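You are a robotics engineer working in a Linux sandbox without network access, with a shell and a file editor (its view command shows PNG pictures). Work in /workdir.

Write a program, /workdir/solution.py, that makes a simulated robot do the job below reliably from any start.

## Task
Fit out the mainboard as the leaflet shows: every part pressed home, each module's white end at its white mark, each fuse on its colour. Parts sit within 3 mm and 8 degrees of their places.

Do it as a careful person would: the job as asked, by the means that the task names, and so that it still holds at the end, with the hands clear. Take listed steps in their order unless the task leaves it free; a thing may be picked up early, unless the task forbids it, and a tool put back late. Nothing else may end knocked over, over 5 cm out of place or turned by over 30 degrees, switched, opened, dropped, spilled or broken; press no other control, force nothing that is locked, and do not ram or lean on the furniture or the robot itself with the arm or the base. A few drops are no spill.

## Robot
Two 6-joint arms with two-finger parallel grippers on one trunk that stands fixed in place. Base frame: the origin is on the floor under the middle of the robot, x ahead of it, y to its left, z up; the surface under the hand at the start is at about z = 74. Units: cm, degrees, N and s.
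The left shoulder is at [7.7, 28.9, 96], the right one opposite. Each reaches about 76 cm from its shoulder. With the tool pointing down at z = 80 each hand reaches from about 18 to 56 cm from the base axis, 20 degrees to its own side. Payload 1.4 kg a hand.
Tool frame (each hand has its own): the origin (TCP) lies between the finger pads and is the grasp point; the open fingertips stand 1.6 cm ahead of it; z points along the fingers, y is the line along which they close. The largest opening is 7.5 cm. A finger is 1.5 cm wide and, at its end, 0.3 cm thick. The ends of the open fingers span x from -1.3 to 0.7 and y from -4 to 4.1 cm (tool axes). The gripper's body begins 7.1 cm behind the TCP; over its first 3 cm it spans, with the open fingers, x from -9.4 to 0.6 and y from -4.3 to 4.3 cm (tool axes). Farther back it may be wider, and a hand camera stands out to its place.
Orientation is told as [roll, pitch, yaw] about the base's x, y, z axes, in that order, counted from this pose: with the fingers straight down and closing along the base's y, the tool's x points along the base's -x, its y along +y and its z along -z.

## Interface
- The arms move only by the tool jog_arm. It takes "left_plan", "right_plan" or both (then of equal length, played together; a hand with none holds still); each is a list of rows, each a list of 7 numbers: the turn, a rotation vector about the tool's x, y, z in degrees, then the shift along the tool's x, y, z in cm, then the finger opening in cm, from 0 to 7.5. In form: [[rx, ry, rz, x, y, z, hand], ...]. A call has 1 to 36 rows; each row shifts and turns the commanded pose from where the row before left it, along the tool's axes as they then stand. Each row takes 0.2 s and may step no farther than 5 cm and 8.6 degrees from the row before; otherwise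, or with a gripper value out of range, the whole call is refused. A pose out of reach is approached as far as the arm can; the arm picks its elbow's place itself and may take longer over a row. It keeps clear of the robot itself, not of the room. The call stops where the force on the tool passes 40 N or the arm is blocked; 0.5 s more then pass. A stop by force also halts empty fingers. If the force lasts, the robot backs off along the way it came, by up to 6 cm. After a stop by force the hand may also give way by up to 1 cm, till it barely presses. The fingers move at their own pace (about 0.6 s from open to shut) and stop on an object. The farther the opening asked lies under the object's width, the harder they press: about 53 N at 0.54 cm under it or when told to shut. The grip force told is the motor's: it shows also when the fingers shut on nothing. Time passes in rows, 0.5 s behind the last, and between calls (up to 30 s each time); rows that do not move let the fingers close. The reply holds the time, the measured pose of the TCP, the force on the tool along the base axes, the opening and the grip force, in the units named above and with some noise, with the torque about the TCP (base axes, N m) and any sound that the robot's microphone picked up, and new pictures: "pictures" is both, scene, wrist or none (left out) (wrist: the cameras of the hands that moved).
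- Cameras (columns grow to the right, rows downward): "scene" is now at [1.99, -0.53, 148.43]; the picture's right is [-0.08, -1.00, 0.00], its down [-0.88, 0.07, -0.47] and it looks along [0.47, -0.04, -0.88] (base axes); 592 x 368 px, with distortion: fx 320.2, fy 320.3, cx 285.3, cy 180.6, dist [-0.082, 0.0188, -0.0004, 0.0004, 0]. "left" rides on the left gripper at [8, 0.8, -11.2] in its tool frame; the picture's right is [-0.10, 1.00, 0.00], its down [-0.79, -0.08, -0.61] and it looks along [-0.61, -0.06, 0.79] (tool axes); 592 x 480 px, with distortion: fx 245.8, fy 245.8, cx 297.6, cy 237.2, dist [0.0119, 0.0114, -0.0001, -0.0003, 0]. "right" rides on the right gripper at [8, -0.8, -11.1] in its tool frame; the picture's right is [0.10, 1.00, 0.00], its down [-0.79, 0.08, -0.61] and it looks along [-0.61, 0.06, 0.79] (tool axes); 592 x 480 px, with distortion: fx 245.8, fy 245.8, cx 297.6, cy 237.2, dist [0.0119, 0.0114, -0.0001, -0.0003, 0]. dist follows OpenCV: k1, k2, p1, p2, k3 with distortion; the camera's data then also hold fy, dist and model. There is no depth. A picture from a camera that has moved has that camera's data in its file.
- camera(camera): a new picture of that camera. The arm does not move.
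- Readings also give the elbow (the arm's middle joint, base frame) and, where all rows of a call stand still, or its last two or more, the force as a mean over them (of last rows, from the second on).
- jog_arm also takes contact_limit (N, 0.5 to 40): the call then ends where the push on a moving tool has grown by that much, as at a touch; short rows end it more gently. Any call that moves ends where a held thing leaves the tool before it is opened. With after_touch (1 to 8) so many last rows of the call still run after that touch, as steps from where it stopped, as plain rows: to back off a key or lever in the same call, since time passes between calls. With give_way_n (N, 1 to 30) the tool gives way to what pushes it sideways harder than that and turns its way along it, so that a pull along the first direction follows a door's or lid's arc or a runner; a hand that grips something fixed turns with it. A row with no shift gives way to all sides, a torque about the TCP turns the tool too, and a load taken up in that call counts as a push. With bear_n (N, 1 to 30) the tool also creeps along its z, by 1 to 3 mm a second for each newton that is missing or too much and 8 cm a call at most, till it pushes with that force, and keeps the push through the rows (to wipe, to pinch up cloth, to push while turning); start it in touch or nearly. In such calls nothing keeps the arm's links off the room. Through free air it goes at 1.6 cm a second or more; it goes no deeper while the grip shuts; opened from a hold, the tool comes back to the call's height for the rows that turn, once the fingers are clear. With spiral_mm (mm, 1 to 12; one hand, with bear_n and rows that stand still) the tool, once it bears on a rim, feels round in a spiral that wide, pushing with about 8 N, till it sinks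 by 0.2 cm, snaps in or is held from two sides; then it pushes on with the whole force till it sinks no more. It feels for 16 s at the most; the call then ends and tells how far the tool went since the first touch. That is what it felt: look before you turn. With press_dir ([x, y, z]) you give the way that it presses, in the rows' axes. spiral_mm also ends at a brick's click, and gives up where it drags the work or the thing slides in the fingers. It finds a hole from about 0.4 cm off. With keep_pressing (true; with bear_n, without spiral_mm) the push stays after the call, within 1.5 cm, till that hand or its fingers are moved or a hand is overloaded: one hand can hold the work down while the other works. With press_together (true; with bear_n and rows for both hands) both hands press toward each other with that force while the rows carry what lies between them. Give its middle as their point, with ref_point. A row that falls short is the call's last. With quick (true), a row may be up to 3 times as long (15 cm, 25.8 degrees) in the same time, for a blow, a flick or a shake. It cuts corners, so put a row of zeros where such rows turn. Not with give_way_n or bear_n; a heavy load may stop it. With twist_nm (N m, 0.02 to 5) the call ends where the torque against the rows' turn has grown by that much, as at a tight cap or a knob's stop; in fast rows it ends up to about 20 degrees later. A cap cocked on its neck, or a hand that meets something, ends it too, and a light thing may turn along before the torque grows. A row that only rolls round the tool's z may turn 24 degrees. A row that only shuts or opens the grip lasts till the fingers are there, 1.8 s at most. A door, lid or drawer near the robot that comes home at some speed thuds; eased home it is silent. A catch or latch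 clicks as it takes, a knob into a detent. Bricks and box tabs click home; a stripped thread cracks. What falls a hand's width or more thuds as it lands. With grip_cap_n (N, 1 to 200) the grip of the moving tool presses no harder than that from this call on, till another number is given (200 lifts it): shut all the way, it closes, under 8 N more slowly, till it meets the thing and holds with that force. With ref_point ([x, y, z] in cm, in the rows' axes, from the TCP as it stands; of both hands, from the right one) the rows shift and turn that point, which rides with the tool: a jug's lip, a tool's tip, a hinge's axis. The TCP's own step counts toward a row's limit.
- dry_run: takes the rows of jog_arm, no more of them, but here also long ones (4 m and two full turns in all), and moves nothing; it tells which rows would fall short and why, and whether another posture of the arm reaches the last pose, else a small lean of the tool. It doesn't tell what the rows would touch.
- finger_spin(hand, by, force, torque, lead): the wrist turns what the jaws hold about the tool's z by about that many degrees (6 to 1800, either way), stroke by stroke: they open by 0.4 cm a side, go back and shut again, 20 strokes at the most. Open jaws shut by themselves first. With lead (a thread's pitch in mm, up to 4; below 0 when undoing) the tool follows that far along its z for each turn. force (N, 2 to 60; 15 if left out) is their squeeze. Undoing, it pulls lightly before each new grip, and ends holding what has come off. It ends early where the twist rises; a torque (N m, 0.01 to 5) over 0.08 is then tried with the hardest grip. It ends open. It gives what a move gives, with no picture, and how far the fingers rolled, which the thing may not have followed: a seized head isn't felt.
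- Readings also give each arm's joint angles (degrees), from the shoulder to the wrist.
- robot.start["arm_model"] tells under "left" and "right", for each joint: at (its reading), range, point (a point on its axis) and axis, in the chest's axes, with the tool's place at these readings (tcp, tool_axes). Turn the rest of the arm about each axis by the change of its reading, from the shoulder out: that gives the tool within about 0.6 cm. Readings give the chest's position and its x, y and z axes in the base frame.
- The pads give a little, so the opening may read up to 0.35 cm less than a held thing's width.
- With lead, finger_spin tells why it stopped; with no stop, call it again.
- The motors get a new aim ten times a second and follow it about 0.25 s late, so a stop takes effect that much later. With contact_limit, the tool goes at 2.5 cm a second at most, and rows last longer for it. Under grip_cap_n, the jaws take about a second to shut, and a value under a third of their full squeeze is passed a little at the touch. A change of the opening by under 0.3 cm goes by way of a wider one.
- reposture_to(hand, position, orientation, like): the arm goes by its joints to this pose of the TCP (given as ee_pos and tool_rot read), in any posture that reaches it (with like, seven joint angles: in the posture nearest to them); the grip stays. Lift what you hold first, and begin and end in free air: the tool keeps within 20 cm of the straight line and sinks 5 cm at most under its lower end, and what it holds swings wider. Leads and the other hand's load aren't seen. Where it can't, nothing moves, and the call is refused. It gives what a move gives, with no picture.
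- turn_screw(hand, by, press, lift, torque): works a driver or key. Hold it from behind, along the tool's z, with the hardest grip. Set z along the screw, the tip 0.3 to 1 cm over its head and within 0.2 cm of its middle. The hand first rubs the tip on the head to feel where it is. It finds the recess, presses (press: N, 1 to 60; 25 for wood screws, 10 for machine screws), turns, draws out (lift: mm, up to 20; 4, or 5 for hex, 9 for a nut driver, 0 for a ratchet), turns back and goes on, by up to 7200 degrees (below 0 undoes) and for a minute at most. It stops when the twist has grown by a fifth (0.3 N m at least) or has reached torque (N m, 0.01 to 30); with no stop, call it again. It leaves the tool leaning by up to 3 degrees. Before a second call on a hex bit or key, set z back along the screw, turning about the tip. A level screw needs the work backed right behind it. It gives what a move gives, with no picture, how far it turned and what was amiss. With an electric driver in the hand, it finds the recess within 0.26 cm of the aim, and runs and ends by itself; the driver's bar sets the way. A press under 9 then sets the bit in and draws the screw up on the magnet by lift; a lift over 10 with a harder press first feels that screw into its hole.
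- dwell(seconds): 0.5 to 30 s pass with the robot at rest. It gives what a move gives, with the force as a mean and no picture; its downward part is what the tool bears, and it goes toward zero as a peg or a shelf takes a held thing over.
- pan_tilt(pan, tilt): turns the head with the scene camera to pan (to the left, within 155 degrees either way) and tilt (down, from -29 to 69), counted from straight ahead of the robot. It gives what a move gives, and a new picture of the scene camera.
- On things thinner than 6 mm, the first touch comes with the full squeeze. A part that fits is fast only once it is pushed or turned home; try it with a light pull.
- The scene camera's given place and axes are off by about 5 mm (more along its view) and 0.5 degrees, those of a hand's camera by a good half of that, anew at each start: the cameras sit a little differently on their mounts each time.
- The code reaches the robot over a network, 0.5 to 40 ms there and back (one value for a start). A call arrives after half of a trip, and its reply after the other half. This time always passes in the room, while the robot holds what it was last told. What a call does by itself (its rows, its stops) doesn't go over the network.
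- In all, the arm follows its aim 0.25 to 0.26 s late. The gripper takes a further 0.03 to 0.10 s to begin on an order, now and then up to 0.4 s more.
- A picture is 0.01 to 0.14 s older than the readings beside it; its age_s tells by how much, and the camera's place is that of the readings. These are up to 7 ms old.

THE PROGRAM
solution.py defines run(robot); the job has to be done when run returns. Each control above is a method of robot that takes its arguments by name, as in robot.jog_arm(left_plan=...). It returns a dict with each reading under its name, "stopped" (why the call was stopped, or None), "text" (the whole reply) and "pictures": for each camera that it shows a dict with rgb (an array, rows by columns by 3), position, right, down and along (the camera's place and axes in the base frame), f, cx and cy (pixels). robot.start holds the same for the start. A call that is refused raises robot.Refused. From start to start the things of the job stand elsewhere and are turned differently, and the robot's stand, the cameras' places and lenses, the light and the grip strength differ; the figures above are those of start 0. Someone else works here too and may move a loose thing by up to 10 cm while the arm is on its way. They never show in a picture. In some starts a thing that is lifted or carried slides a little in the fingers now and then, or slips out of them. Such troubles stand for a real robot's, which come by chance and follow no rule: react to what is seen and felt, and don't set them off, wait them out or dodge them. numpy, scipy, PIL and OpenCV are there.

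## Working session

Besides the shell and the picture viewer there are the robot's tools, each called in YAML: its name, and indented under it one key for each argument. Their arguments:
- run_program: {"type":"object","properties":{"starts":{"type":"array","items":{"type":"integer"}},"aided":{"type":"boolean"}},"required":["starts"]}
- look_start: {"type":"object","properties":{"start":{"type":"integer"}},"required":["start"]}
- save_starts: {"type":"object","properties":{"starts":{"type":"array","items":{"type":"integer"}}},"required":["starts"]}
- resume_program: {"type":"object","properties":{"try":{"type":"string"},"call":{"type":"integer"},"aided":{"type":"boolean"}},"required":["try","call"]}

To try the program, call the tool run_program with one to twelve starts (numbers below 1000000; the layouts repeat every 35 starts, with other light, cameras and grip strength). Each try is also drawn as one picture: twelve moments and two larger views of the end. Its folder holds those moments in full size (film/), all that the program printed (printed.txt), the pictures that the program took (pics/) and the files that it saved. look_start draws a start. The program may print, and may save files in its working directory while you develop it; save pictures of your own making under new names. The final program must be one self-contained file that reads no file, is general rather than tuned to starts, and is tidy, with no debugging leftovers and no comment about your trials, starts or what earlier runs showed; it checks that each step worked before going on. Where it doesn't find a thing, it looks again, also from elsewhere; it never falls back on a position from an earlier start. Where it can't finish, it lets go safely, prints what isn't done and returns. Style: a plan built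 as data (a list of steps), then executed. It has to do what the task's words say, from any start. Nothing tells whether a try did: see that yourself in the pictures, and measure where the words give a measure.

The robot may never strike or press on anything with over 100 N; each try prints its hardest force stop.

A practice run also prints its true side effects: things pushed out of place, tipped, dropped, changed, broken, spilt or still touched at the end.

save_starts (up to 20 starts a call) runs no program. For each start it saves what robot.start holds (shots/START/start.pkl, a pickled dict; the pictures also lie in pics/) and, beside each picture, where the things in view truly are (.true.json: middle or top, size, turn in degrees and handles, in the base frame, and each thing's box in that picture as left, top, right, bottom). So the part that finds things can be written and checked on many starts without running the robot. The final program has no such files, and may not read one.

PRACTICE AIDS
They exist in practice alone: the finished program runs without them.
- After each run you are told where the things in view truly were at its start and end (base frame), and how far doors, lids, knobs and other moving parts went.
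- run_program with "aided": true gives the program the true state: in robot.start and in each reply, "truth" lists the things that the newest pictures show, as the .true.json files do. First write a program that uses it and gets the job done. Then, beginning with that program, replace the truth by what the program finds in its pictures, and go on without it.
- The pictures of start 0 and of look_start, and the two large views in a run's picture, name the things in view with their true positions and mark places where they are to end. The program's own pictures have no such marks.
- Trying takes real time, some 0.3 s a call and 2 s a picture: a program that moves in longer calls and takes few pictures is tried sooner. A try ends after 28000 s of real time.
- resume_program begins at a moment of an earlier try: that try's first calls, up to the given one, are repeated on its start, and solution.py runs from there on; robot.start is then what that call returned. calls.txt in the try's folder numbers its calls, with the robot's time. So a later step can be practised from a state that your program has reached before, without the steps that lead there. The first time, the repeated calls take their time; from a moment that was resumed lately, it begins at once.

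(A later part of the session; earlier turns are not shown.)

View /workdir/runs/037_start29/pics/000_scene.png

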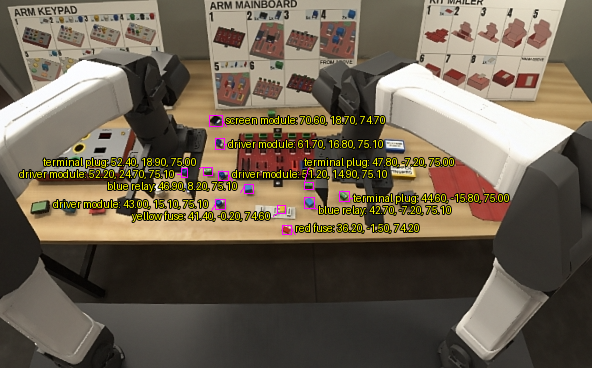

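```bash
cd /workdir && cat src/s5_plan.py
```

```text
# ------------------------------------------------------------------------------------- planning

class Ground:
    """How high things stand over the table, on a grid, for checking where the hand has room."""

    CORNER, CELL, CELLS = np.array([0.0, -62.0]), 0.1, (900, 1240)
    MARGINS = (0.1, 0.3, 0.6, 1.0, 1.6)

    def __init__(self, things, clutter=None):
        heights = np.full(self.CELLS, -1000, "f4")
        for corners in sorted((c for shape, pose in things for c in carry(pose, shape.corners)), key=lambda c: c[:, 2].max()):
            cv2.fillConvexPoly(heights, cv2.convexHull(self.cells(corners)[:, ::-1].copy()), float(corners[:, 2].max()))
        if clutter is not None:
            heights = np.maximum(heights, cv2.resize(clutter, self.CELLS[::-1], interpolation=cv2.INTER_NEAREST))
        self.tops, layers = heights, []
        for step in range(1, round(self.MARGINS[-1] / self.CELL) + 1):
            heights = cv2.dilate(heights, cv2.getStructuringElement((cv2.MORPH_RECT, cv2.MORPH_CROSS)[step % 2], (3, 3)))
            layers += [heights + margin for margin in self.MARGINS if round(margin / self.CELL) == step]
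        self.layers = np.array(layers)

    def cells(self, points):
        return np.clip((points[..., :2] - self.CORNER) / self.CELL + 0.5, 0, np.array(self.CELLS) - 1).astype("i4")

    def close_to(self, spot):
        """Whether anything stands within the widest margin of a spot."""
        return self.layers[-1][tuple(self.cells(spot))] > TABLE

    def floor(self, points):
        """The height over each point at which the hand can pass freely."""
        least = np.where(points[..., 0] < SHELF_EDGE + 2.8, SHELF_Z[1] + 2.2, TABLE + 3.5)
        return np.maximum(self.layers[-1][tuple(np.moveaxis(self.cells(points), -1, 0))], least)

    def level(self, spot):
        """The middling height of the surface around a spot."""
        row, column = self.cells(spot)
        return max(TABLE, float(np.median(self.tops[max(row - 8, 0):row + 9, max(column - 8, 0):column + 9])))

    def clearance(self, points, inset):
        """For each set of points, how far it is from resting on the table or, so many cells inside its edge, on a thing."""
        tops = cv2.erode(self.tops, np.ones((2 * inset + 1,) * 2))[tuple(np.moveaxis(self.cells(points), -1, 0))]
        return (points[..., 2] - np.maximum(tops, TABLE)).min(-1)

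    def hides(self, spot, eyes):
        """For each of some eyes, whether something stands between it and the thing at a spot."""
        points = spot + np.arange(1.3, 12, 0.2)[:, None] * unit(eyes - spot)[..., None, :]
        return (points[..., 2] < self.tops[tuple(np.moveaxis(self.cells(points), -1, 0))]).any(-1)

    def room(self, points):
        """For each set of points, how many of the margins all of them keep."""
        rows, columns = np.moveaxis(self.cells(points), -1, 0)
        return sum((points[..., 2] > layer[rows, columns]).all(-1).astype(int) for layer in self.layers)


def pointing(yaw, tilt, roll=0):
    """The tool's orientation; a tilt below zero lowers the camera and sends the fingers away from it."""
    return turn(Z * yaw) @ turn(Y * tilt) @ turn(X * roll) @ TOOL_DOWN


@lru_cache(200)
def hand_points(*gaps):
    """Points on the hand, with the fingers at each of some openings."""
    shapes = [HAND, *[fingers(gap, pitch=0.45) for gap in gaps]]
    return np.vstack([points for shape in shapes for points in (shape.edge_points, shape.points)])


def above(tool, height):
    """A tool pose raised by some height and drawn out from under the shelf."""
    points = carry(shifted(tool, Z * height), hand_points(4))
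    return shifted(tool, Z * height + X * max(0, SHELF_EDGE + 4 - points[points[:, 2] < SHELF_Z[1] + 3, 0].min(initial=99)))


def awkwardness(tools, gaps, arms, ground):
    """For each arm and each of a stack of tool poses: how awkward it is; infinite where it can't be."""
    costs, ease = np.full((len(arms), len(tools)), np.inf), np.array([arm.ease(tools) for arm in arms])
    reached = ease.max(0) > 0
    tools, ease = tools[reached], ease[:, reached]
    points, far = carry_all(tools, hand_points(*gaps)), norm(hand_points(*gaps)) > 4.5
    shelf = np.hypot((points[..., 0] - SHELF_EDGE).clip(0), points[..., 2] - points[..., 2].clip(SHELF_Z[0], SHELF_Z[1] + 0.7)).min(1)
    crowding = np.maximum(np.array([np.inf, 3, 1, 0.4, 0.1, 0])[ground.room(points[:, ~far])],
                          np.array([np.inf, 7, 2.5, 0.7, 0.1, 0])[ground.room(points[:, far])])
    for room, least, enough in ((shelf, 1.3, 3.3), (points[:, far, 2].min(1) - TABLE, 0.3, 1)):
        crowding += np.where(room > least, 3 * (enough - room).clip(0), np.inf)
    lean = np.degrees(np.arccos(np.clip(-tools[:, 2, 2], -1, 1)))
    cost = crowding + (lean / 45) ** 2 + 8 * (lean > 52) + 6 * abs(tools[:, 2, 1]) + 1.5 * np.exp(-np.maximum(ease, 0) / 4)
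    costs[:, reached] = np.where(ease > 0, cost, np.inf)
    return costs


def natural(tools):
    """Whether the fingers close about level and come from above."""
    tilt = np.degrees(np.arctan2(tools[..., 2, 0], -tools[..., 2, 2]))
    return (abs(tools[..., 2, 1]) < 0.42) & (tilt > -55.5) & (tilt < 43.5)


class Holds:
    """All the ways to take a kind of part: across its x or its y, from every side in steps of 6 degrees."""

    def __init__(self, kind):
        self.kind, tools, self.axes = kind, [], []
        for yaw, tilt in itertools.product((0, 90, 180, 270), range(-180, 180, 6)):
            tool, axis = frame(kind.grip, pointing(yaw, tilt)) @ frame(-Z), 1 - yaw // 90 % 2
            for rest in RESTS[kind]:
                if natural(rest @ tool):
                    short = (kind.lowest[axis] if upright(rest) else 0.02) - carry(rest @ tool, FINGERTIPS)[:, 2].min()
                    tool = shifted(tool, rest[2, :3] * (short if upright(rest) else max(short, 0)))
            if kind in FUSES.values() and abs(tilt) < 50:
                tool = shifted(tool, Z * max(0, kind.lowest[axis] - carry(tool, FINGERTIPS)[:, 2].min()))
            tools.append(tool)
            self.axes.append(axis)
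        self.tools, self.axes = np.array(tools), np.array(self.axes)
        # A part that is let go a little tipped falls into place; the hand then stands as for a neighbouring hold.
        self.tipped = {steps: np.roll(np.arange(len(tools)).reshape(4, -1), steps, 1).ravel() for steps in (0, -2, 2)}
        self.risks = 2.0 * (self.axes == 0) * (kind is DRIVER)  # a driver's heat sink offers little to hold end on

    def costs(self, poses, arms, ground, *gaps):
        """How awkward each hold is for each arm at each pose of the part; each of `gaps` has an opening for x and one for y."""
        tools = np.asarray(poses)[:, None] @ self.tools
        costs = np.full((len(poses), len(arms), len(self.tools)), np.inf)
        for axis, its_gaps in enumerate(zip(*gaps)):
            where = np.nonzero(natural(tools) & (self.axes == axis))
            costs[where[0], :, where[1]] = awkwardness(tools[where], np.round(its_gaps, 1), arms, ground).T
        return costs + self.risks

    def like(self, hold):
        """From 0 to 1: how nearly each hold comes from the same side as a given one."""
        return np.exp((self.tools[:, :3, :3] * self.tools[hold, :3, :3]).sum((1, 2)) * 8 - 24)


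def lying_fuse(part):
    return part.kind in FUSES.values() and abs(part.levelled[2, 1]) > 0.9


@dataclass(frozen=True)
class Style:
    """A way to come at a part.  Only a plain one gives a grip that is good for more than moving it elsewhere."""
    play: float  # how far each open finger stands off it
    skew: float  # how far the hand is turned about the vertical
    lift: float  # how much higher it is taken

    @property
    def plain(self):
        return not (self.skew or self.lift)

    @property
    def cost(self):
        return 10 * (0.8 - self.play) ** 1.8 + 2 * (not self.plain) + 4.5 * np.sin(np.radians(2 * self.skew)) ** 2 + abs(self.skew) / 60 + 5 * self.lift

    def aim(self, part):
        """The pose for which the hold is taken; a lying fuse is best held by the middle of its body."""
        pose = part.levelled @ frame(-Z * 0.35 * (lying_fuse(part) and not self.plain))
        pivot = carry(pose, part.kind.grip)
        return frame(pivot + Z * self.lift, turn(Z * self.skew)) @ frame(-pivot) @ pose

    def openings(self, part):
        points = carry(inverse(self.aim(part)) @ part.levelled, part.kind.shape.points) - part.kind.grip
        return 2 * self.play + (2 * abs(points[:, :2]).max(0) if self.skew else np.array(part.kind.widths))

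    def costs(self, part, arms, ground):
        """How awkward each hold is for each arm, with the fingers open and shut."""
        return HOLDS[part.kind].costs([self.aim(part)], arms, ground, self.openings(part), part.kind.widths)[0] + self.cost


@dataclass
class Move:
    part: Part
    cost: float
    arm: Arm
    hold: int
    style: Style
    stop: np.ndarray  # where to set the part down for another grip; None if it goes straight in
    seat: np.ndarray

    @property
    def tool(self):
        return self.style.aim(self.part) @ HOLDS[self.part.kind].tools[self.hold]

    @property
    def axis(self):
        return HOLDS[self.part.kind].axes[self.hold]

    @property
    def opening(self):
        return self.style.openings(self.part)[self.axis]


HOLDS = {kind: Holds(kind) for kind in KINDS}
STYLES = sorted(itertools.starmap(Style, itertools.product((0.8, 0.5, 0.28), range(-75, 91, 15), (0, 0.2, 0.55, 0.9))),
                key=lambda style: style.cost)
RELEASE_PLAY, REGRIP_COST, DEAD_END_COST = 0.35, 2.5, 40


def stopovers(rests, spots):
    return np.reshape([frame((*spot, TABLE), turn(Z * yaw)) @ rest for spot in spots for yaw in range(0, 360, 20) for rest in rests], (-1, 4, 4))


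def plan_move(part, seat, arms, ground, spots, penalties):
    """The next move of a part toward its seat, or None; `penalties` adds to the cost of each arm and hold."""
    kind, holds, seats = part.kind, HOLDS[part.kind], lookalikes(part.kind, seat)
    widths, styles, takes = np.array(kind.widths), [], []
    for style in STYLES:
        if takes and style.cost > np.min(takes) + 2:
            break
        if style.lift < 0.3 and abs(style.skew) < 50 or lying_fuse(part):
            styles.append(style)
            takes.append(style.costs(part, arms, ground) + penalties)
    takes = np.array(takes)
    plug_in = holds.costs([shifted(pose, Z * 0.3) for pose in seats], arms, ground, widths + 2 * RELEASE_PLAY)
    if kind in FUSES.values():
        eyes = np.array([[(pose @ holds.tools @ arm.mount)[:, :3, 3] for arm in arms] for pose in seats])
        plug_in += 6.0 * (holds.tools[:, 2, 0] < -0.5) + 6.0 * ground.hides(carry(seat, kind.shape.middle), eyes)
    elif kind not in (SCREEN, PROCESSOR):
        plug_in += 1.0 * (holds.axes == 0)
    finish, doubt = plug_in.min(0), 5 * (not upright(part.pose) and ground.close_to(part.middle))
    direct = takes + finish + np.reshape([doubt if style.plain else np.inf for style in styles], (-1, 1, 1))
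    by_stop = np.full_like(direct, np.inf)
    if spots and direct.min() > takes.min() + finish.min() + REGRIP_COST:
        alike = max(RESTS[kind], key=lambda rest: rest[2, :3] @ part.pose[2, :3])
        stops = stopovers([alike] if upright(alike) or lying_fuse(part) else RESTS[kind], spots)
        handle = holds.costs(stops, arms, ground, widths + 2 * STYLES[0].play, widths) + penalties
        release = np.array([handle[..., others] + 2 * abs(tip) for tip, others in holds.tipped.items()])
        for _ in range(4):
            onward = release + (handle + finish).min((1, 2), initial=DEAD_END_COST)[:, None, None] + REGRIP_COST
            finish = np.minimum(finish, onward.min((0, 1)))
        by_stop = takes + onward.min((0, 1))
    costs = np.minimum(direct, by_stop)
    style, side, hold = best = np.unravel_index(costs.argmin(), costs.shape)
    if np.isinf(costs[best]):
        return None
    stop = None
    if by_stop[best] < direct[best]:
        tip, place = np.unravel_index(onward[..., side, hold].argmin(), onward.shape[:2])
        stop = stops[place] @ holds.tools[list(holds.tipped.values())[tip][hold]] @ inverse(holds.tools[hold])
    return Move(part, costs[best], arms[side], hold, styles[style], stop, seats[plug_in[:, side, hold].argmin()])
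```

```bash
cd /workdir && sed -n 1,270p src/s7_job.py
```

```text
# ------------------------------------------------------------------------------------------ job

@dataclass(frozen=True)
class Step:
    name: str
    kind: Kind
    at: tuple  # the socket's middle on the board

    @property
    def seat(self):
        return frame((*self.at, self.kind.rim - self.kind.depth))


PLAN = [
    Step("screen module", SCREEN, (-4.2, 4.3)),
    Step("processor module", PROCESSOR, (-4.0, 8.5)),
    *[Step(f"driver module {n}", DRIVER, (1.2, y)) for n, y in enumerate(AXES_Y, 1)],
    *[Step(f"relay {n}", RELAY, (x, -0.5)) for n, x in enumerate(RELAY_X, 1)],
    *[Step(f"{colour} fuse", FUSES[colour], (-4.0, y)) for colour, y in FUSE_Y.items()],
    *[Step(f"terminal plug {n}", PLUG, (5.55, y)) for n, y in enumerate(AXES_Y, 1)],
]


def sight_slack(view, point, along, across, angle):
    """A fit's slack that differs along the line of sight, where a picture tells least, and across it."""
    ray = unit(point - view.eye)
    slack = np.diag([across ** 2] * 3 + [angle ** 2] * 3)
    slack[:3, :3] += (along ** 2 - across ** 2) * np.outer(ray, ray)
    return slack


class Grip:
    """A part in a hand."""

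    def __init__(self, arm, kind, axis, pose):
        """`axis` is the part's own axis along which the flat pads hold it square and in their middle, if any."""
        self.arm, self.kind, self.axis, self.held = arm, kind, axis, inverse(arm.tool) @ pose
        way = Y if axis is None else self.held[:3, axis] * np.sign(self.held[1, axis])
        pivot = carry(self.held, kind.grip)
        self.held = frame(pivot * [1, 0, 1], turn(np.degrees(np.cross(way, Y)))) @ frame(-pivot) @ self.held

    @property
    def pose(self):
        return self.arm.tool @ self.held

    def tool_for(self, pose):
        return pose @ inverse(self.held)

    def refit(self, view, others, along, across, angle, start=np.zeros(6)):
        """Fit the part in the hand, letting it slide and pivot between the pads, from a twist in the tool's axes."""
        shape, closing, pivot = self.kind.shape, self.arm.tool[:3, 1], frame(carry(self.held, self.kind.grip))
        tightness = np.linalg.inv(sight_slack(view, carry(self.pose, shape.middle), along, across, angle))
        tightness[:3, :3] += np.outer(closing, closing) / 0.04 ** 2
        tightness[3:, 3:] += (np.eye(3) - np.outer(closing, closing)) / 0.4 ** 2
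        pose = self.arm.tool @ pivot @ nudge(start) @ inverse(pivot) @ self.held
        return fit(shape, pose, [view], others, np.linalg.inv(tightness), (4, 3, 2, 2))

    def feel(self):
        """Make sure that the fingers' opening suits the part."""
        if self.arm.gap < 0.25:
            raise Trouble(f"the {self.kind.name} is not in the hand")
        if self.axis is not None and not -0.5 < self.arm.gap - self.kind.widths[self.axis] < 0.45:
            raise Trouble(f"the {self.kind.name} is not square in the fingers")

    def check(self, view, others, fresh=False):
        """Follow the part if it has moved in the fingers, as it may well have if the grip is `fresh`; tell how well it shows."""
        kind, small = self.kind, self.kind in FUSES.values()
        self.feel()
        if self.axis is None:
            return 0.6
        poses = [self.refit(view, others, *slack).pose for slack in ((0.002, 0.004, 0.1), (0.15 if fresh else 0.05, 0.25, 2))]
        merits = [judge(view, kind, pose, others) + bonus for pose, bonus in zip(poses, (0 if fresh else 0.07, 0))]
        if max(merits) < 0.5:
            ray = unit(carry(self.pose, kind.grip) - view.eye) @ self.arm.tool[:3, :3]
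            for slide, angle in itertools.product((-0.7, -0.35, 0, 0.35, 0.7), (0,) if small else (-14, 0, 14)):
                start = np.r_[slide * unit(np.cross(ray, Y)), Y * angle]
                poses.append(self.refit(view, others, 0.08 if small else 0.2, 0.25, 2 if small else 6, start).pose)
                merits.append(judge(view, kind, poses[-1], others) - (0.18 if angle else 0.12))
        best = np.argmax(merits) if max(merits) > 0.48 else 0
        P('  held', np.array(merits[:2]), max(merits), best, twist_between(self.held, inverse(self.arm.tool) @ poses[best]), 'gap', self.arm.gap)  #D
        self.held = inverse(self.arm.tool) @ poses[best]
        return max(merits)


class Touch:
    """Where a held part that bears on its socket truly is.

    Pictures of it all err alike, most of all along the line of sight.  The odds of each such error
    are weighed, touch after touch, by where the part can have come to rest: in the socket, on its
    rim or beside it.
    """

    def __init__(self, kind, ray, closing):
        self.kind, self.thin = kind, kind in FUSES.values()
        steps = 0.03 * np.moveaxis(np.mgrid[-24:25, -24:25, -9:10], 0, -1)
        self.errors = steps @ np.array([ray, unit(np.cross(closing, Z)), closing])
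        self.odds = ((1 + (steps / [0.28, 0.16 if self.thin else 0.08, 0.05]) ** 2) ** -2.5).prod(-1)
        self.error, self.entered, self.astray = np.zeros(3), 0.0, 0.0

    def weigh(self, off, pushed):
        """Take in how far from its seat the part appears, after a light touch or after it was `pushed`."""
        def bell(values, spread):
            return np.exp(-0.5 * (values / spread) ** 2)

        def centred(play):
            return expit((play + 0.07 * self.thin - abs(x)) / 0.025) * expit((play - abs(y)) / 0.025)

        x, y, z = np.moveaxis(off[:3] + self.errors, -1, 0)
        rim, ledge = self.kind.depth + 0.03 * (not pushed), 0.35 if self.thin else 2 if self.kind is PLUG else 0.25
        funnel = np.interp(z, [rim - 0.25, rim - 0.05], [0.08, 0.16])
        sunk = 4 * bell(z if pushed else z - rim + 0.2, 0.08) + 0.7 * ((z > 0) & (z < rim - 0.05 - 0.1 * pushed))
        cases = np.array([centred(funnel) * 0.16 / funnel * sunk,
                          (1 - 0.9 * centred(0.12)) * expit((ledge + 0.05 - abs(y)) / 0.03) * 8 * bell(z - rim, 0.05),
                          expit((abs(y) - ledge) / 0.03) * (1.5 * bell(z + 0.05, 0.15) + 0.3 * (z < rim)),
                          np.full_like(z, 0.02)])
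        cases *= gaussian_filter(self.odds, (0.5, 0.5 + self.thin * (1 + 2.5 * pushed + 4 * self.astray), 0.3))
        cases /= cases.sum()
        self.odds, (self.entered, _, self.astray, _) = cases.sum(0), cases.sum((1, 2, 3))
        self.error = self.errors.reshape(-1, 3)[gaussian_filter(self.odds, 1.5).argmax()]
        P('  touch', 'in', self.entered, 'astray', self.astray, 'error', self.error)  #D


class Job(Bench):
    """Moves the parts from the table into their sockets."""

    def __init__(self, robot):
        super().__init__(robot)
        self.grip, self.move = None, None
        self.site = None      # where the hand is at work
        self.upset = False    # whether something has gone wrong there
        self.plugged = False  # whether the next socket may hold its part

    def wanted(self):
        return [kind for kind in KINDS if any(step.kind is kind for step in PLAN[len(self.seated):])]

    def lacks(self, kind):
        """Whether fewer parts of a kind are known to lie about than are still needed."""
        return sum(part.kind is kind for part in self.loose) < sum(step.kind is kind for step in PLAN[len(self.seated):])

    def recognise(self, view, part):
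        """Bring a part's pose up to date from a close view; tell whether it lies much as was thought."""
        kind, before = part.kind, part.levelled
        self.see_rack(view, part.middle)
        others, spot = self.things(part), np.r_[part.middle[:2], foot(*part.thing)]
        found = identify([view], spot, [(kind, shifted(part.pose, -spot))], others, False, 2)
        LAST['prior'] = found and round(found.quality, 2)  #D
        if not found or found.quality < 0.82:
            other = identify([view], np.r_[spot[:2], part.floor], [(kind, pose) for pose in attitudes(kind, part.awry)], others, False, 2)
            if other and other.quality > 0.58:
                found = likelier(found, other) if part.awry else likelier(other, found)
        P('hover', LAST['prior'], found and found.quality, found and twist_between(part.pose, found.pose), LAST['options']); snap(G, view, [(found or part).thing], 'hover'); dump('hover', (kind.name, view, self.busy.tool, self.busy.gap, (found or part).pose, others))  #D
        if not found or found.quality < (0.5 if kind in FUSES.values() else 0.58):
            self.loose.remove(part)
            raise Trouble(f"the {kind.name} is no longer where it was")
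        found = self.settle(found, view) if part.awry else found
        part.pose, part.floor = max(lookalikes(kind, found.pose), key=lambda pose: np.trace(inverse(before) @ pose)), found.floor
        return norm(turn_of(inverse(before) @ part.levelled)) < 9

    def make_sure_of_room(self, view, spot):
        """Raise the alarm if a part has turned up near a spot."""
        ground = self.ground()
        for _, stray, _ in self.strays(view, self.things()):
            if norm(stray - spot) < 5.5 and not ground.close_to(stray):
                self.clutter[cell(stray)] = 2.4
                raise Trouble("something new lies in the way")

    def sight(self, move):
        """Look at a part from just over it; tell whether the hold that was planned still suits it."""
        arm, part = move.arm, move.part
        arm.opening, self.site = min(move.opening + 1.8, WIDEST), part.middle
        self.travel(arm, above(move.tool, 5.5))
        view = arm.look()
        if not self.recognise(view, part):
            return False
        self.make_sure_of_room(view, part.middle)
        part.sightings += 1
        return part.sightings > 2 or np.isfinite(move.style.costs(part, [arm], self.ground(part))[0, move.hold])

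    def track(self, move):
        """Refit a part that the hand is about to take; tell how far the hand is from its hold."""
        part, shape, view = move.part, move.part.kind.shape, move.arm.look()
        self.see_rack(view, part.middle)
        others = self.things(part)
        old, merits = part.pose, []  #D
        if in_sight(view, *part.thing, others) > 0.5:
            poses = [part.pose, Patch(view, around(*part.thing, 0.2), 0.9, others).slide(*part.thing)[1]]
            poses = [fit(shape, pose, [view], others, sight_slack(view, part.middle, 0.3, 0.3, 1.5), (5, 3, 2, 2)).pose for pose in poses]
            merits = [judge(view, part.kind, pose, others) for pose in poses]
            P('  merits', np.array(merits)) if max(merits) < 0.35 else 0; snap(G, view, [part.thing], 'lost') if max(merits) < 0.35 else 0  #D
            if max(merits) < 0.35:
                raise Trouble(f"the {part.kind.name} is not between the fingers")
            height, part.pose = part.middle[2], poses[int(merits[1] > merits[0] + 0.03)]
            part.floor += part.middle[2] - height
        P('look', np.array(merits), twist_between(old, part.pose), 'tips over foot', carry(move.arm.tool, FINGERTIPS)[:, 2].min() - foot(*part.thing), 'F', move.arm.lift, 'off', twist_between(move.tool, move.arm.tool)); snap(G, view, [part.thing], 'look'); dump('look', (part.kind.name, view, move.arm.tool, move.arm.gap, part.pose, others))  #D
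        return twist_between(move.tool, move.arm.tool)

    def landing(self, move):
        """The pose in which the open fingers, rolled to suit, both come down on what is beside a lying part."""
        part, tool, supports = move.part, move.tool, self.supports()
        span, seen_too_high = move.opening - move.style.play, part.floor - supports.level(carry(part.pose, part.kind.grip))
        points = hand_points(round(move.opening, 1), round(span - move.style.play, 1))
        drops = [supports.clearance(carry(tool, points[side * points[:, 1] > 0]) - Z * seen_too_high, 0) for side in (-1, 1)]
        drops = np.minimum(drops, move.style.lift + 0.5)
        roll = np.degrees(np.clip((drops[1] - drops[0]) / span, -0.3, 0.3)) * unit(np.cross(Z, tool[:3, 1]))
        tips = carry(tool, FINGERTIPS.mean(0))
        P('  landing', drops, seen_too_high, roll)  #D
        return frame(tips - Z * drops.mean(), turn(roll)) @ frame(-tips) @ tool

    def straddle(self, move):
        """Lower the open fingers on both sides of a part: till they touch down, if it lies flat."""
        arm, part = move.arm, move.part
        arm.opening = min(move.opening, WIDEST)
        for _ in range(3):
            top = carry(part.pose, part.kind.shape.points)[:, 2].max()
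            arm.move(shifted(move.tool, Z * (top + 0.5 - carry(move.tool, FINGERTIPS)[:, 2].min())), pace=1)
            off = self.track(move)
            arm.rebase()
            if norm(off[:2]) < 0.6 * move.style.play:
                break
        tips = carry(move.tool, FINGERTIPS)[:, 2]
        if tips.min() - move.style.lift < foot(part.kind.shape, part.levelled) + 0.4:
            for attempt in range(4):
                arm.press(shifted(self.landing(move), -Z * 0.2), FINGERTIPS[tips.argmin()], [2, 4], rise=1.5)
                self.track(move)
                off = twist_between(self.landing(move), arm.tool)
                if off[2] > 0.8:
                    raise Trouble(f"the fingers do not get down beside the {part.kind.name}")
                if norm(off[:2]) < 0.25 or attempt == 3:
                    break
                arm.move(shifted(self.landing(move), Z * 1.5))
                arm.rebase()
            arm.move()
            return
        arm.move(shifted(move.tool, Z * 0.1), pace=0.4)
        for _ in range(3):
            if -0.2 < twist_between(move.tool, arm.tool)[2] < 0.15:
                break
            arm.rebase()
            arm.move(move.tool, pace=0.3)
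        if self.track(move)[2] > 0.6:
            raise Trouble(f"the fingers do not get down beside the {part.kind.name}")

    def take(self, move):
        """Shut the fingers on a part and lift it; put it back unless it, and nothing else, has come along."""
        arm, part, kind = move.arm, move.part, move.part.kind
        self.loose.remove(part)
        grip, opening = Grip(arm, kind, None if move.style.skew else move.axis, part.pose), arm.opening
        arm.set_opening(0)
        down = arm.tool
        try:
            grip.feel()
            arm.rebase()
            arm.move(shifted(arm.tool, Z * 2), above(arm.tool, 3), pace=1)
            view, others = arm.look(), self.things()
            merit = grip.check(view, others, fresh=True)
            snap(G, view, [(kind.shape, grip.pose)], 'held'); dump('held', (kind.name, view, arm.tool, arm.gap, grip.pose, others))  #D
            lying = fit(*part.thing, [view], others, sight_slack(view, part.middle, 0.1, 0.4, 3), (7, 5, 3, 2)).pose
            P('  left behind?', merit, judge(view, kind, lying, others))  #D
            if judge(view, kind, lying, others) > max(0.7, merit + 0.15):
                raise Trouble(f"the {kind.name} has not come along")
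            if not self.see_rack(view, part.middle):
                raise Trouble(f"the rack has come along with the {kind.name}")
        except Trouble:
            if arm.gap > 0.25 and arm.tool[2, 3] > down[2, 3] + 0.5:
                with suppress(Stopped):
                    arm.move(shifted(down, Z * 2), shifted(down, Z * 0.1), pace=0.6)
            arm.set_opening(opening)
            raise
        self.grip = grip
```

```bash
cd /workdir && sed -n 271,520p src/s7_job.py
```

```text
    def let_go(self, play):
        arm, self.grip = self.grip.arm, None
        with suppress(Stopped):
            arm.move()
        arm.set_opening(arm.gap + 2 * play + 0.1)
        arm.rebase()
        arm.move(shifted(arm.tool, Z * 3), pace=0.9)

    def set_down(self, pose, wary=True):
        """Put the held part on the table; a fuse held by its faces is tipped so that it falls flat."""
        grip, arm, kind, self.site = self.grip, self.grip.arm, self.grip.kind, pose[:3, 3]
        if arm.gap < 0.8:
            tipped = [frame(self.site, turn(angle * unit(np.cross(Z, grip.tool_for(pose)[:3, 1])))) @ frame(-self.site) @ pose for angle in (-25, 25)]
            pose = max(tipped, key=lambda option: arm.ease(grip.tool_for(option)))
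        pose = shifted(pose, Z * (TABLE - foot(kind.shape, pose)))
        self.travel(arm, grip.tool_for(shifted(pose, Z * 3)), grip)
        if wary:
            view = arm.look()
            grip.check(view, self.things())
            view.covered |= view.mask([around(kind.shape, grip.pose, 0.8)], 3)
            self.make_sure_of_room(view, pose[:3, 3])
        underside = (*carry(pose, kind.shape.middle)[:2], TABLE)
        arm.press(grip.tool_for(shifted(pose, -Z * 0.3)), carry(grip.held @ inverse(pose), underside), [2, 4], rise=1.5)
        P('set down', arm.lift, twist_between(pose, grip.pose))  #D
        self.loose.insert(0, Part(kind, at_rest(kind, shifted(pose, (grip.pose - pose)[:3, 3])), awry=not upright(pose) or arm.gap < 0.8))
        self.let_go(STYLES[0].play)

    def unload(self):
        """Put the held part down wherever that is easiest."""
        grip, ground = self.grip, self.ground()
        stops = stopovers([np.eye(4), *RESTS[grip.kind]], self.free_spots(ground))
        tools = grip.tool_for(stops)
        costs = awkwardness(tools, [round(grip.arm.gap + 1.2, 1)], [grip.arm], ground)[0] + 20 * ~natural(tools) - stops[:, 2, 2]
        costs += 3 * (TABLE - carry_all(tools, FINGERTIPS)[..., 2].min(1)).clip(0) + 0.03 * norm(tools[:, :3, 3] - grip.arm.tool[:3, 3])
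        self.set_down(stops[costs.argmin()], wary=False)

    def gauge(self, seat, guess):
        """The board as seen from here, how far the held part is from its seat, and the line of sight to it."""
        grip, arm, kind = self.grip, self.grip.arm, self.grip.kind
        view = arm.look()
        seen = self.see_board(view, guess, [(kind.shape, grip.pose)])
        grip.check(view, self.fitted(seen))
        off = twist_between(seat, inverse(seen) @ grip.pose)
        P('gauge', 'off', off, 'F', arm.lift, true_near(carry(grip.pose, kind.shape.middle))); snap(G, view, [(kind.shape, grip.pose), (BOARD, seen)], 'gauge'); dump('gauge', (kind.name, view, arm.tool, arm.gap, grip.pose, self.fitted(seen), seat))  #D
        return seen, off, unit(carry(grip.pose, kind.shape.middle) - view.eye) @ seen[:3, :3]

    def plug_in(self, seat):
        """Line the held part up over its socket, push it in and let go; `seat` is its pose on the board."""
        grip, arm, kind, bias = self.grip, self.grip.arm, self.grip.kind, np.zeros(6)

        def goal(height):
            return grip.tool_for(board @ frame(seat[:3, 3] + bias[:3] + Z * height, turn(bias[3:]) @ seat[:3, :3]))

        self.site = carry(self.board, seat[:3, 3])
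        self.travel(arm, grip.tool_for(self.board @ shifted(seat, Z * (kind.depth + 2))), grip)
        board, _, ray = self.gauge(seat, self.board)
        touch, ground, self.plugged = Touch(kind, ray, arm.tool[:3, 1] @ board[:3, :3]), self.ground(), True
        stir, most = ((0.22, 0.13, 1), 1.1) if touch.thin else ((0.3, 0.25, 1), 1.6)
        for attempt in range(16):
            if arm.ease(goal(0)) < -4 or not ground.room(carry(goal(0.3), np.vstack([HAND.points, HAND.edge_points]))):
                raise Trouble(f"the {kind.name} sits too badly in the fingers")
            home, point = goal(0), grip.held[:3, 3]
            arm.press(shifted(home, Z * (kind.depth - 0.15)), point, np.linspace(0.5, 5, 10), 2.2, stir, most)
            seen, off, _ = self.gauge(seat, board)
            touch.weigh(off, pushed=False)
            beside = touch.astray > 0.5
            if touch.entered > 0.2:
                to_hand = inverse(arm.tool) @ shifted(seen, Z * 0.25)
                arm.push(shifted(home, Z * (kind.depth - 0.3)), point)
                pushed = self.gauge(seat, arm.tool @ to_hand)[1]
                touch.weigh(pushed, pushed=True)
                P('PUSHED', kind.name, 'try', attempt, 'sink', off[2] - pushed[2], 'z', pushed[2])  #D
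                if touch.entered > 0.5 and off[2] - pushed[2] > 0.15:
                    break
            off[:3] += touch.error
            if beside:
                bias[:2] -= off[:2] * [0.15, 0.3] / max(1, abs(off[1]) / 0.45)
            else:
                bias -= off * [1, 1, 0, 0.6, 0.6, 0.6] * max(0.55, 0.85 - 0.1 * attempt)
        else:
            raise Trouble(f"the {kind.name} does not enter its socket")
        with suppress(Stopped):
            arm.press(home, point, [10, 0])
        self.let_go(RELEASE_PLAY)

    def inspect(self, kind, seat):
        """The part at a seat as it appears from two sides, or None."""
        arm, pose, others = self.busy, self.board @ seat, self.fitted(self.board)
        corners, middle = around(kind.shape, pose, 0.8), carry(pose, kind.shape.middle)
        views = [view for view in [arm.look()] if view.merit(middle) > 0.1 and view.sees(around(kind.shape, pose, 0)).mean() > 0.7]
        poses, merits = self.outlooks(arm, corners)
        sights = unit(carry_all(poses, arm.mount[None, :3, 3])[:, 0] - middle)
        while len(views) < 2:
            parallax = norm(np.cross(sights, unit(views[0].eye - middle))).clip(0, 0.65) if views else 0.65
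            self.glide(arm, poses[(merits.min(1) * parallax - 0.001 * norm(arm.angles(poses) - arm.angles(arm.tool))).argmax()])
            views.append(arm.look())
        for view in views:
            view.pose = self.board @ inverse(self.see_board(view, self.board, [(kind.shape, pose)])) @ view.pose
        rough = identify(views, pose[:3, 3], [(kind, shifted(pose, -pose[:3, 3]))], others, True, 1.0)
        poses = [fit(kind.shape, start, views, others, [0.3, 0.3, 0.3, 3, 3, 3], (3, 2, 2)).pose
                 for start in [pose, shifted(pose, Z * 0.3), *([rough.pose] if rough else [])]]
        parts = [Part(kind, pose, np.mean([judge(view, kind, pose, others) for view in views]), True) for pose in poses]
        part = max(parts, key=lambda part: part.quality)
        P('seated?', kind.name, np.array([p.quality for p in parts]), twist_between(self.board @ seat @ frame(kind.shape.middle), part.pose @ frame(kind.shape.middle)), np.array([presence(view, part, others) for view in views]), true_near(part.middle)); [snap(G, view, [part.thing, *others], 'seated') for view in views]; dump('seated', (kind.name, views, self.board, part.pose, others, seat))  #D
        return part if part.quality > 0.35 and min(presence(view, part, others) for view in views) > 0.2 else None

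    def press_home(self, part):
        """Push on the top of a plugged part with the shut fingertips."""
        over = np.r_[part.kind.grip[:2], 5]
        top, options = carry(part.pose, over - Z * part.kind.shape.cast(over, -Z[None])[0]), []
        for yaw, tilt in itertools.product(range(-40, 41, 20), range(-40, 21, 10)):
            tip = FINGERTIPS.mean(0) if tilt == 0 else min(FINGERTIPS, key=lambda tip: pointing(yaw, tilt)[2] @ tip)
            options.append((frame(top, pointing(yaw, tilt)) @ frame(-tip), tip))
        costs = awkwardness(np.array([tool for tool, _ in options]), [0], self.arms, self.ground())
        side, best = np.unravel_index((costs - [[0.3 * (arm is self.busy)] for arm in self.arms]).argmin(), costs.shape)
        if np.isinf(costs[side, best]):
            return
        arm, (tool, tip) = self.arms[side], options[best]
        arm.opening = 0
        self.travel(arm, shifted(tool, Z * 2.5))
        seen = self.see_board(arm.look(), self.board, [part.thing])
        tool = seen @ inverse(self.board) @ shifted(tool, -Z * 0.15)
        for _ in range(5):
            arm.press(tool, tip, [1, 2, 4], rise=2)
            seen = self.see_board(arm.look(), seen, [part.thing])
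            off = carry(self.board @ inverse(seen) @ arm.tool, tip) - top
            P('pressing', off)  #D
            if norm(off[:2]) < 0.25:
                arm.push(tool, tip)
                break
            tool = shifted(tool, off * [-0.7, -0.7, 0])
        arm.move(shifted(tool, Z * 4))

    def make_fast(self, step):
        """Press a step's part until it is home; if it will not go, it counts as loose again."""
        kind, centre = step.kind, frame(step.kind.shape.middle)
        self.site = carry(self.board, step.seat[:3, 3])
        for attempt in range(3):
            part = self.inspect(kind, step.seat) or self.inspect(kind, step.seat)
            if not part:
                self.plugged = False
                raise Trouble(f"the {kind.name} is not in its socket")
            off = twist_between(self.board @ step.seat @ centre, part.pose @ centre)
            if attempt == 2 or off[2] < 0.12 + 0.03 * attempt and norm(off[3:]) < 5.5 or not within(off * [1, 1, 0, 1, 1, 1], 0.45, 22):
                break
            self.press_home(part)
        self.plugged = False
        self.loose = [other for other in self.loose if norm(other.middle - part.middle) > 1.2]
        if within(off, 0.27, 14):
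            self.seated.append((kind.shape, step.seat))
        else:
            print(f"{step.name}: it sits wrongly")
            P('!!!!! sits wrongly', off)  #D
            self.loose.append(part)

    def choose(self, step, penalties):
        """The best next move for a step, or None; a part that lies on the board goes first."""
        moves = []
        for part in self.loose:
            if part.kind is step.kind:
                ground = self.ground(part)
                moves.append(plan_move(part, self.board @ step.seat, self.arms, ground, self.free_spots(ground), penalties))
        return min(filter(None, moves), default=None,
                   key=lambda move: move.cost + 100 * max(0, 0.7 - move.part.quality) - 50 * self.on_board(move.part))

    def advance(self, step, penalties):
        """Bring a part that suits a step one move nearer to its socket, or else look for one."""
        self.move = move = self.choose(step, penalties)
        if not move:
            places = [part.middle for part in self.loose if part.kind is step.kind]
            self.survey(*((places[0], 6, self.wanted()) if places else (self.board[:3, 3], 50, [step.kind])))
            self.plugged = not any(part.kind is step.kind for part in self.loose)
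            return
        T = move.tool; P('=====', step.name, move.arm.side, 'axis', move.axis, 'tilt', np.degrees(np.arctan2(T[2, 0], -T[2, 2])), move.part.middle, move.part.quality, tuple(vars(move.style).values()), 'cost', move.cost, 'stop', None if move.stop is None else move.stop[:2, 3])  #D
        if not self.sight(move):
            return
        self.straddle(move)
        self.take(move)
        if move.stop is None:
            self.plug_in(inverse(self.board) @ move.seat)
        else:
            self.set_down(move.stop @ inverse(move.style.aim(move.part)) @ move.part.pose)

    def recover(self, step):
        """Free the working hand, and look anew at the place where things went wrong."""
        arm = self.busy
        if carry(arm.tool, FINGERTIPS)[:, 2].min() < TABLE + 5.5:
            with suppress(Stopped):
                arm.move(shifted(arm.tool, Z * 3), above(arm.tool, 4), pace=1)
        holding = self.grip and arm.gap > 0.3
        if holding:
            self.unload()
        elif self.grip:
            self.grip, self.site = None, self.grip.pose[:3, 3]
        if holding or not self.plugged:
            self.survey(self.site, 12, self.wanted())
            if self.lacks(step.kind):
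                self.survey(self.board[:3, 3], 50, [step.kind])
        self.upset = False

    def do(self, step):
        """Work on a step until its part is seen to be home."""
        penalties, done = np.zeros((len(self.arms), len(HOLDS[step.kind].tools))), len(self.seated)
        for _ in range(40):
            dump('state', ({k: v for k, v in vars(self).items() if k in ('board', 'rack', 'extent', 'inland', 'clutter', 'site', 'upset', 'plugged')}, len(self.seated), [(p.kind.name, p.pose, p.quality, p.awry, p.floor) for p in self.loose], [(a.errors, a.mount, a.given_mount, a.opening) for a in self.arms], self.busy and self.busy.side, self.grip and (self.grip.kind.name, self.grip.axis, self.grip.held), penalties))  #D
            try:
                if self.upset:
                    self.recover(step)
                elif self.plugged:
                    self.make_fast(step)
                else:
                    self.advance(step, penalties)
            except Trouble as trouble:
                print(f"{step.name}: {trouble}")
                P('!!!!!', step.name, trouble)  #D
                if self.move:
                    penalties[self.arms.index(self.move.arm)] += 2.5 * HOLDS[step.kind].like(self.move.hold)
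                    self.plugged |= self.on_board(self.move.part)
                self.move, self.upset = None, True
            if len(self.seated) > done:
                return
        raise Trouble(f"giving up on the {step.name}")

    def withdraw(self):
        """Put down whatever is still held and take both hands clear of the work."""
        with suppress(Trouble):
            if self.grip:
                self.unload()
        with suppress(Trouble):
            if self.busy:
                self.park(self.busy)


def run(robot):
    robot = Rec(robot)  #D
    job = Job(robot)
    try:
        views = job.set_up()
        job.survey(job.board[:3, 3], 36, KINDS, False, views)
        for step in PLAN:
            job.do(step)
    except (Trouble, robot.Refused) as trouble:
        print(trouble)
    job.withdraw()
    missing = [step.name for step in PLAN[len(job.seated):]]
    print("Not done: " + ", ".join(missing) if missing else "The mainboard is fitted out.")
```

```bash
cd /workdir && cat src/s4_arm.py
```

```text
# ----------------------------------------------------------------------------------------- arms

JOINTS = [0, 1, 3, 4, 5, 6]
SQUARE = np.array([0, 0, 90, 90, 90, 0.0])  # the posture in which every joint lies along a base axis
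WIDEST = 7.5


class Trouble(Exception):
    """Something did not go as planned."""


class Stopped(Trouble):
    """A move ended early."""


class Linkage:
    """An arm's geometry: a turret, three joints in one upright plane, and two more at the wrist."""

    def __init__(self, model, chest):
        self.at, self.limits = np.array(model["at"])[JOINTS], np.array(model["range"])[JOINTS]
        self.points = carry(chest, np.array(model["point"])[JOINTS])
        self.axes = unit(np.array(model["axis"])[JOINTS]) @ chest[:3, :3].T
        self.end = chest @ frame(model["tcp"], squared_up(np.array(model["tool_axes"]).T))
        (self.points, self.axes, self.end), self.at = self.chain(SQUARE), SQUARE
        self.wrist = np.r_[self.points[5, :2], self.points[4, 2]]

    def chain(self, angles):
        """Each joint's point and axis, and the tool's pose."""
        pose, points, axes = np.eye(4), [], []
        for point, axis, change in zip(self.points, self.axes, angles - self.at):
            points.append(carry(pose, point))
            axes.append(pose[:3, :3] @ axis)
            pose = pose @ frame(point, turn(axis * change)) @ frame(-point)
        return np.array(points), np.array(axes), pose @ self.end

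    def inside(self, angles, margin):
        return angles.clip(self.limits[:, 0] + margin, self.limits[:, 1] - margin)

    def solve(self, poses):
        """The joint angles for one tool pose or a stack of them; the arm is stretched for one too far."""
        def flat(vector):
            return vector[0] + 1j * vector[2]

        rotation = poses[..., :3, :3] @ self.end[:3, :3].T
        out = poses[..., :3, 3] + rotation @ (self.wrist - self.end[:3, 3]) - self.points[0]
        heading = np.arctan2(out[..., 1], out[..., 0])
        cos, sin = np.cos(heading), np.sin(heading)
        pitch = np.arctan2(cos * rotation[..., 0, 2] + sin * rotation[..., 1, 2], rotation[..., 2, 2])
        side = cos[..., None] * rotation[..., 1, :] - sin[..., None] * rotation[..., 0, :]
        roll, spin = -np.arcsin(np.clip(side[..., 2], -1, 1)), np.arctan2(side[..., 0], side[..., 1])
        upper, fore = flat(self.points[2] - self.points[1]), flat(self.points[3] - self.points[2])
        span = (norm(out[..., :2]) + 1j * out[..., 2] + flat(self.points[0] - self.points[1])
                + flat(self.points[3] - self.wrist) * np.exp(-1j * pitch))
        fold = (abs(span) ** 2 - abs(upper) ** 2 - abs(fore) ** 2) / (2 * abs(upper * fore))
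        elbow = np.angle(fore / upper) + np.arccos(np.clip(fold, -1, 1))
        shoulder = np.angle((upper + fore * np.exp(-1j * elbow)) / span)
        signs = np.sign((self.axes * [Z, Y, Y, Y, X, Z]).sum(1))
        return SQUARE + signs * np.degrees(np.stack([heading, shoulder, elbow, pitch - shoulder - elbow, roll, spin], -1))


def camera_pose(picture):
    return frame(picture["position"], squared_up(np.array([picture["right"], picture["down"], picture["along"]]).T))


def between(a, b, shift, angle):
    """Evenly spaced poses from just after a up to b, at most `shift` cm and `angle` degrees apart."""
    twist = twist_between(a, b)
    count = int(max(norm(twist[:3]) / shift, norm(twist[3:]) / angle)) + 1
    return [displaced(a, twist * k / count) for k in range(1, count + 1)]


class Arm:
    """One arm.  Poses given to it and told by it are true ones: its readings are corrected by `errors`.

    `aim` is the pose that the robot was last told to hold, `slack_aim` the same without any push,
    and `lag` how far the tool trails its aim in free air.
    """

    # Six joint offsets, the wrist's sag per 10 cm of overhang, and a twist between flange and fingers.
    USUAL_ERRORS = np.array([0, 0, 0, 0, 0, 0, 0.7, 0, 0, 0, 0, 0, 0])
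    ERROR_SPREAD = np.array([3, 3, 3, 3, 3, 3, 0.3, 0.1, 0.1, 0.1, 0.3, 0.3, 0.3])
    STIFFNESS = np.array([80, 80, 80, 12, 12, 12.0])  # of the joints, in N m a radian
    MOST_WOUND = 13.5  # how far the aim may lie from the tool before the robot takes the arm for blocked
    STRAIGHTEST = 27   # the least elbow angle; nearer to full stretch the hand strays from its readings

    def __init__(self, robot, side):
        self.robot, self.side, start = robot, side, robot.start
        self.linkage = Linkage(start["arm_model"][side], frame(start["chest position"], np.array(start["chest axes"]).T))
        self.errors, self.opening, self.outward = self.USUAL_ERRORS, WIDEST, Y * (1 if side == "left" else -1)
        self.note(start, halted=True)
        self.mount = self.given_mount = inverse(self.read) @ camera_pose(start["pictures"][side])

    def note(self, reply, halted=False):
        """Take in the readings; a robot that has `halted` aims at where the tool is."""
        self.reply = reply
        rotation = Rotation.from_euler("xyz", reply[f"{self.side}_tool_rot"], degrees=True).as_matrix()
        self.read, self.gap = frame(reply[f"{self.side}_ee_pos"], rotation @ TOOL_DOWN), reply[f"{self.side}_finger_gap"]
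        self.lift = reply[f"{self.side}_ft_force"][2]  #D
        if halted:
            self.aim, self.slack_aim, self.lag = self.read, self.read, np.zeros(6)

    @property
    def tool(self):
        return self.corrected(self.read, self.errors)

    def corrected(self, read, errors):
        """The true pose of the tool for a pose as it is read."""
        angles = self.linkage.solve(read)
        points, axes, ideal = self.linkage.chain(angles)
        overhang = np.cross(carry(ideal, (-3, 0, -9)) - points[3], -Z) @ axes[3] / 10
        true = self.linkage.chain(angles + errors[:6] + np.eye(6)[3] * errors[6] * overhang)[2]
        return true @ inverse(ideal) @ read @ nudge(errors[7:])

    def angles(self, poses):
        """The joint readings, near enough, at true poses."""
        return self.linkage.solve(poses) - self.errors[:6]

    def aim_for(self, pose):
        """The aim that brings the tool to a true pose."""
        read = self.linkage.chain(self.angles(pose))[2]
        for _ in range(2):
            read = pose @ inverse(self.corrected(read, self.errors)) @ read
        return displaced(read, self.lag)

    def within_reach(self, aim):
        """An aim drawn in from full stretch and, about the TCP, turned back from the joints' limits."""
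        wrist = carry(aim @ inverse(self.linkage.end), self.linkage.wrist)
        while self.linkage.solve(aim)[2] < self.STRAIGHTEST:
            aim = shifted(aim, 0.1 * unit(self.linkage.points[1] - wrist))
        for _ in range(6):
            angles = self.linkage.solve(aim)
            if (angles != self.linkage.inside(angles, 2)).any():
                aim = frame(aim[:3, 3], self.linkage.chain(self.linkage.inside(angles, 3))[2][:3, :3])
        return aim

    def ease(self, poses):
        """About how many degrees the arm keeps from its joints' limits, full stretch and the trunk."""
        angles, limits = self.angles(poses), self.linkage.limits
        room = np.minimum(angles - limits[:, 0], limits[:, 1] - angles).min(-1)
        rear = (poses @ np.array([[9, -4.4, -4.4], [0, 0, 0], [-12, -17, -24], [1, 1, 1]]))[..., :2, :]
        trunk = np.hypot(rear[..., 0, :], np.maximum(abs(rear[..., 1, :]) - 30, 0)).min(-1)
        return np.minimum.reduce([room - 6, (angles[..., 2] - self.STRAIGHTEST - 7) / 3, (trunk - 10) * 3])

    def follow(self, path, rest=0):
        """Lead the aim through some poses, then hold it for `rest` rows."""
        aims = [self.aim]
        for pose in path:
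            aims += between(aims[-1], self.within_reach(pose), 4.9, 8.4)
        steps = [inverse(a) @ b for a, b in zip(aims, aims[1:])] + [np.eye(4)] * rest
        rows = [[*map(float, turn_of(step)), *map(float, step[:3, 3]), float(self.opening)] for step in steps]
        for first in range(0, len(rows), 36):
            reply = self.robot.jog_arm(**{f"{self.side}_plan": rows[first:first + 36]}, pictures="none")
            self.note(reply, halted=bool(reply["stopped"]))
            if reply["stopped"]:
                raise Stopped(reply["stopped"])
            if "out of reach" in reply["text"]:
                self.halt()
                raise Stopped(f"the {self.side} hand cannot reach that far")
        self.aim = aims[-1]

    def halt(self):
        """Make the robot drop its aim and hold the tool where it is."""
        reply, side = self.reply, self.side
        with suppress(self.robot.Refused):
            reply = self.robot.reposture_to(hand=side, position=reply[f"{side}_ee_pos"], orientation=reply[f"{side}_tool_rot"],
                                            like=reply[f"{side}_joint angles"])
        P('  halt', twist_between(self.read, self.aim))  #D
        self.note(reply, halted=True)

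    def rebase(self):
        """In free air: count further moves from where the tool has got to, which makes up for its lag."""
        self.lag = twist_between(self.read, self.slack_aim)
        if not within(self.lag, 3.5, 9):
            self.halt()

    def lead(self, poses, pace):
        """The path that takes off any push and then joins true poses by straight lines, `pace` cm a row."""
        path = [] if within(twist_between(self.aim, self.slack_aim), 0.01, 0.05) else between(self.aim, self.slack_aim, 3, 7)
        for pose in poses:
            path += between(self.slack_aim, aim := self.within_reach(self.aim_for(pose)), pace, 8)
            self.slack_aim = aim
        return path

    def move(self, *poses, pace=1.5):
        self.follow(self.lead(poses, pace), rest=1)
        if poses and not within(twist_between(poses[-1], self.tool), 2.2, 7):
            self.halt()
            raise Stopped(f"the {self.side} hand fell short")

    def wound(self, point, force, most):
        """The aim, `most` cm off at the most, that winds the soft joints up so that a point of the blocked tool pushes with a force."""
        angles = self.linkage.solve(self.slack_aim)
        points, axes, tool = self.linkage.chain(angles)
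        levers = np.cross(axes, carry(tool, point) - points)
        bends = levers @ force / 100 / self.STIFFNESS
        bends /= max(1, norm(bends @ levers) / most)
        return self.linkage.chain(self.linkage.inside(angles + np.degrees(bends), 2.5))[2] @ inverse(tool) @ self.slack_aim

    def press(self, pose, point, forces, rise=0.0, stir=(0, 0, 0), most=MOST_WOUND):
        """Come down on a pose from `rise` cm above and push a point of the tool down with each force in turn.

        Meanwhile the aim is stirred: by so many cm along x and y, and degrees about z.
        """
        path = []
        if rise:
            path = self.lead([shifted(pose, Z * rise)], 2)
            path += between(self.slack_aim, self.aim_for(pose), 0.4, 8)
        self.slack_aim = self.within_reach(self.aim_for(pose))
        for k, force in enumerate(forces):
            phase, fade = k * np.pi / 3, min(1, (len(forces) - 1 - k) / 3)
            x, y, angle = fade * np.array(stir) * [np.cos(phase), np.sin(phase), np.sin(1.5 * phase)]
            aim = self.wound(point, -Z * force, most)
            centre = frame(carry(aim, point))
            path.append(centre @ frame((x, y, 0), turn(Z * angle)) @ inverse(centre) @ aim)
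        self.follow(path, rest=1)

    def push(self, pose, point):
        """Bear down hard with a tool that is in touch; the robot may end that early, having pushed all it will."""
        with suppress(Stopped):
            self.press(pose, point, [10, 15, 20, 24])

    def set_opening(self, opening):
        self.opening = float(np.clip(opening, 0, WIDEST))
        self.follow([], rest=1)

    def route(self, pose):
        """The true poses by which evenly turning joints would take the tool to a pose."""
        first, last = self.angles(self.tool), self.angles(pose)
        shares = np.linspace(0, 1, int(abs(last - first).max() / 3) + 2)
        return [self.linkage.chain(first + share * (last - first) + self.errors[:6])[2] for share in shares]

    def picture(self):
        """A picture taken with the hand at rest."""
        if self.linkage.solve(self.read)[2] < self.STRAIGHTEST + 15:
            self.note(self.robot.dwell(seconds=1.5))
        for _ in range(4):
            picture, before = self.robot.camera(camera=self.side)["pictures"][self.side], self.read
            self.read = camera_pose(picture) @ inverse(self.given_mount)
            if within(twist_between(before, self.read), 0.15, 0.6):
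                break
            P('  still moving', twist_between(before, self.read))  #D
        return picture

    def look(self):
        return self.view(self.picture(), self.read)

    def view(self, picture, read):
        tool = self.corrected(read, self.errors)
        view = View(picture, tool @ self.mount, [(fingers(self.gap), tool), (PALM, tool)])
        view.hide_shelf()
        return view

    def find_fingers(self, pictures):
        """Correct the camera's place on the hand by where it sees the wide open fingers."""
        shape = fingers(WIDEST)
        near_tips = shape.edge_points[:, 2] > -4
        shape.edge_points, shape.edge_ways = shape.edge_points[near_tips], shape.edge_ways[near_tips]
        views = [View(picture, self.mount) for picture in pictures]
        starts = [frame(depth * unit(self.mount[:3, 3]) + side * Y) for depth in (-0.7, 0, 0.7) for side in (-0.25, 0, 0.25)]
        fits = [fit(shape, start, views, slack=[0.4, 0.4, 0.4, 0.15, 0.15, 0.15], searches=(7, 5, 3, 2, 2)) for start in starts]
        found = max(fits, key=lambda option: option.share)
        P('fingers', self.side, found.share, found.pose[:3, 3]); LAST['fingers'] = found.share  #D
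        self.mount = inverse(found.pose) @ self.mount
        self.field = View(pictures[0], self.mount, [(fingers(WIDEST), np.eye(4)), (PALM, np.eye(4))])


def calibrate(arms, rough, sightings):
    """Fit the arms' errors, and the board's pose from a rough one, to a list of sightings of the board.

    A sighting holds the arm, its reading and the board's pose in its camera's frame.
    """
    count = len(Arm.USUAL_ERRORS)

    def board_pose(values):
        return frame(values[:3], turn(Z * values[3]))

    def misfit(values):
        errors = dict(zip(arms, values[4:].reshape(-1, count)))
        terms = [(values[:4] - guess[:4]) / [1, 1, 0.2, 0.6]]
        terms += [(errors[arm] - Arm.USUAL_ERRORS) / Arm.ERROR_SPREAD for arm in arms]
        for arm, read, seen in sightings:
            board = arm.corrected(read, errors[arm]) @ arm.mount @ seen
            terms.append(twist_between(board, board_pose(values)) / ([0.12] * 3 + [0.25] * 3))
        return np.concatenate(terms)

    guess = np.r_[rough[:3, 3], turn_of(rough)[2], np.concatenate([arm.errors for arm in arms])]
    values = least_squares(misfit, guess, loss="soft_l1", ftol=1e-5).x
    for arm, errors in zip(arms, values[4:].reshape(-1, count)):
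        arm.errors = errors
    return board_pose(values)
```

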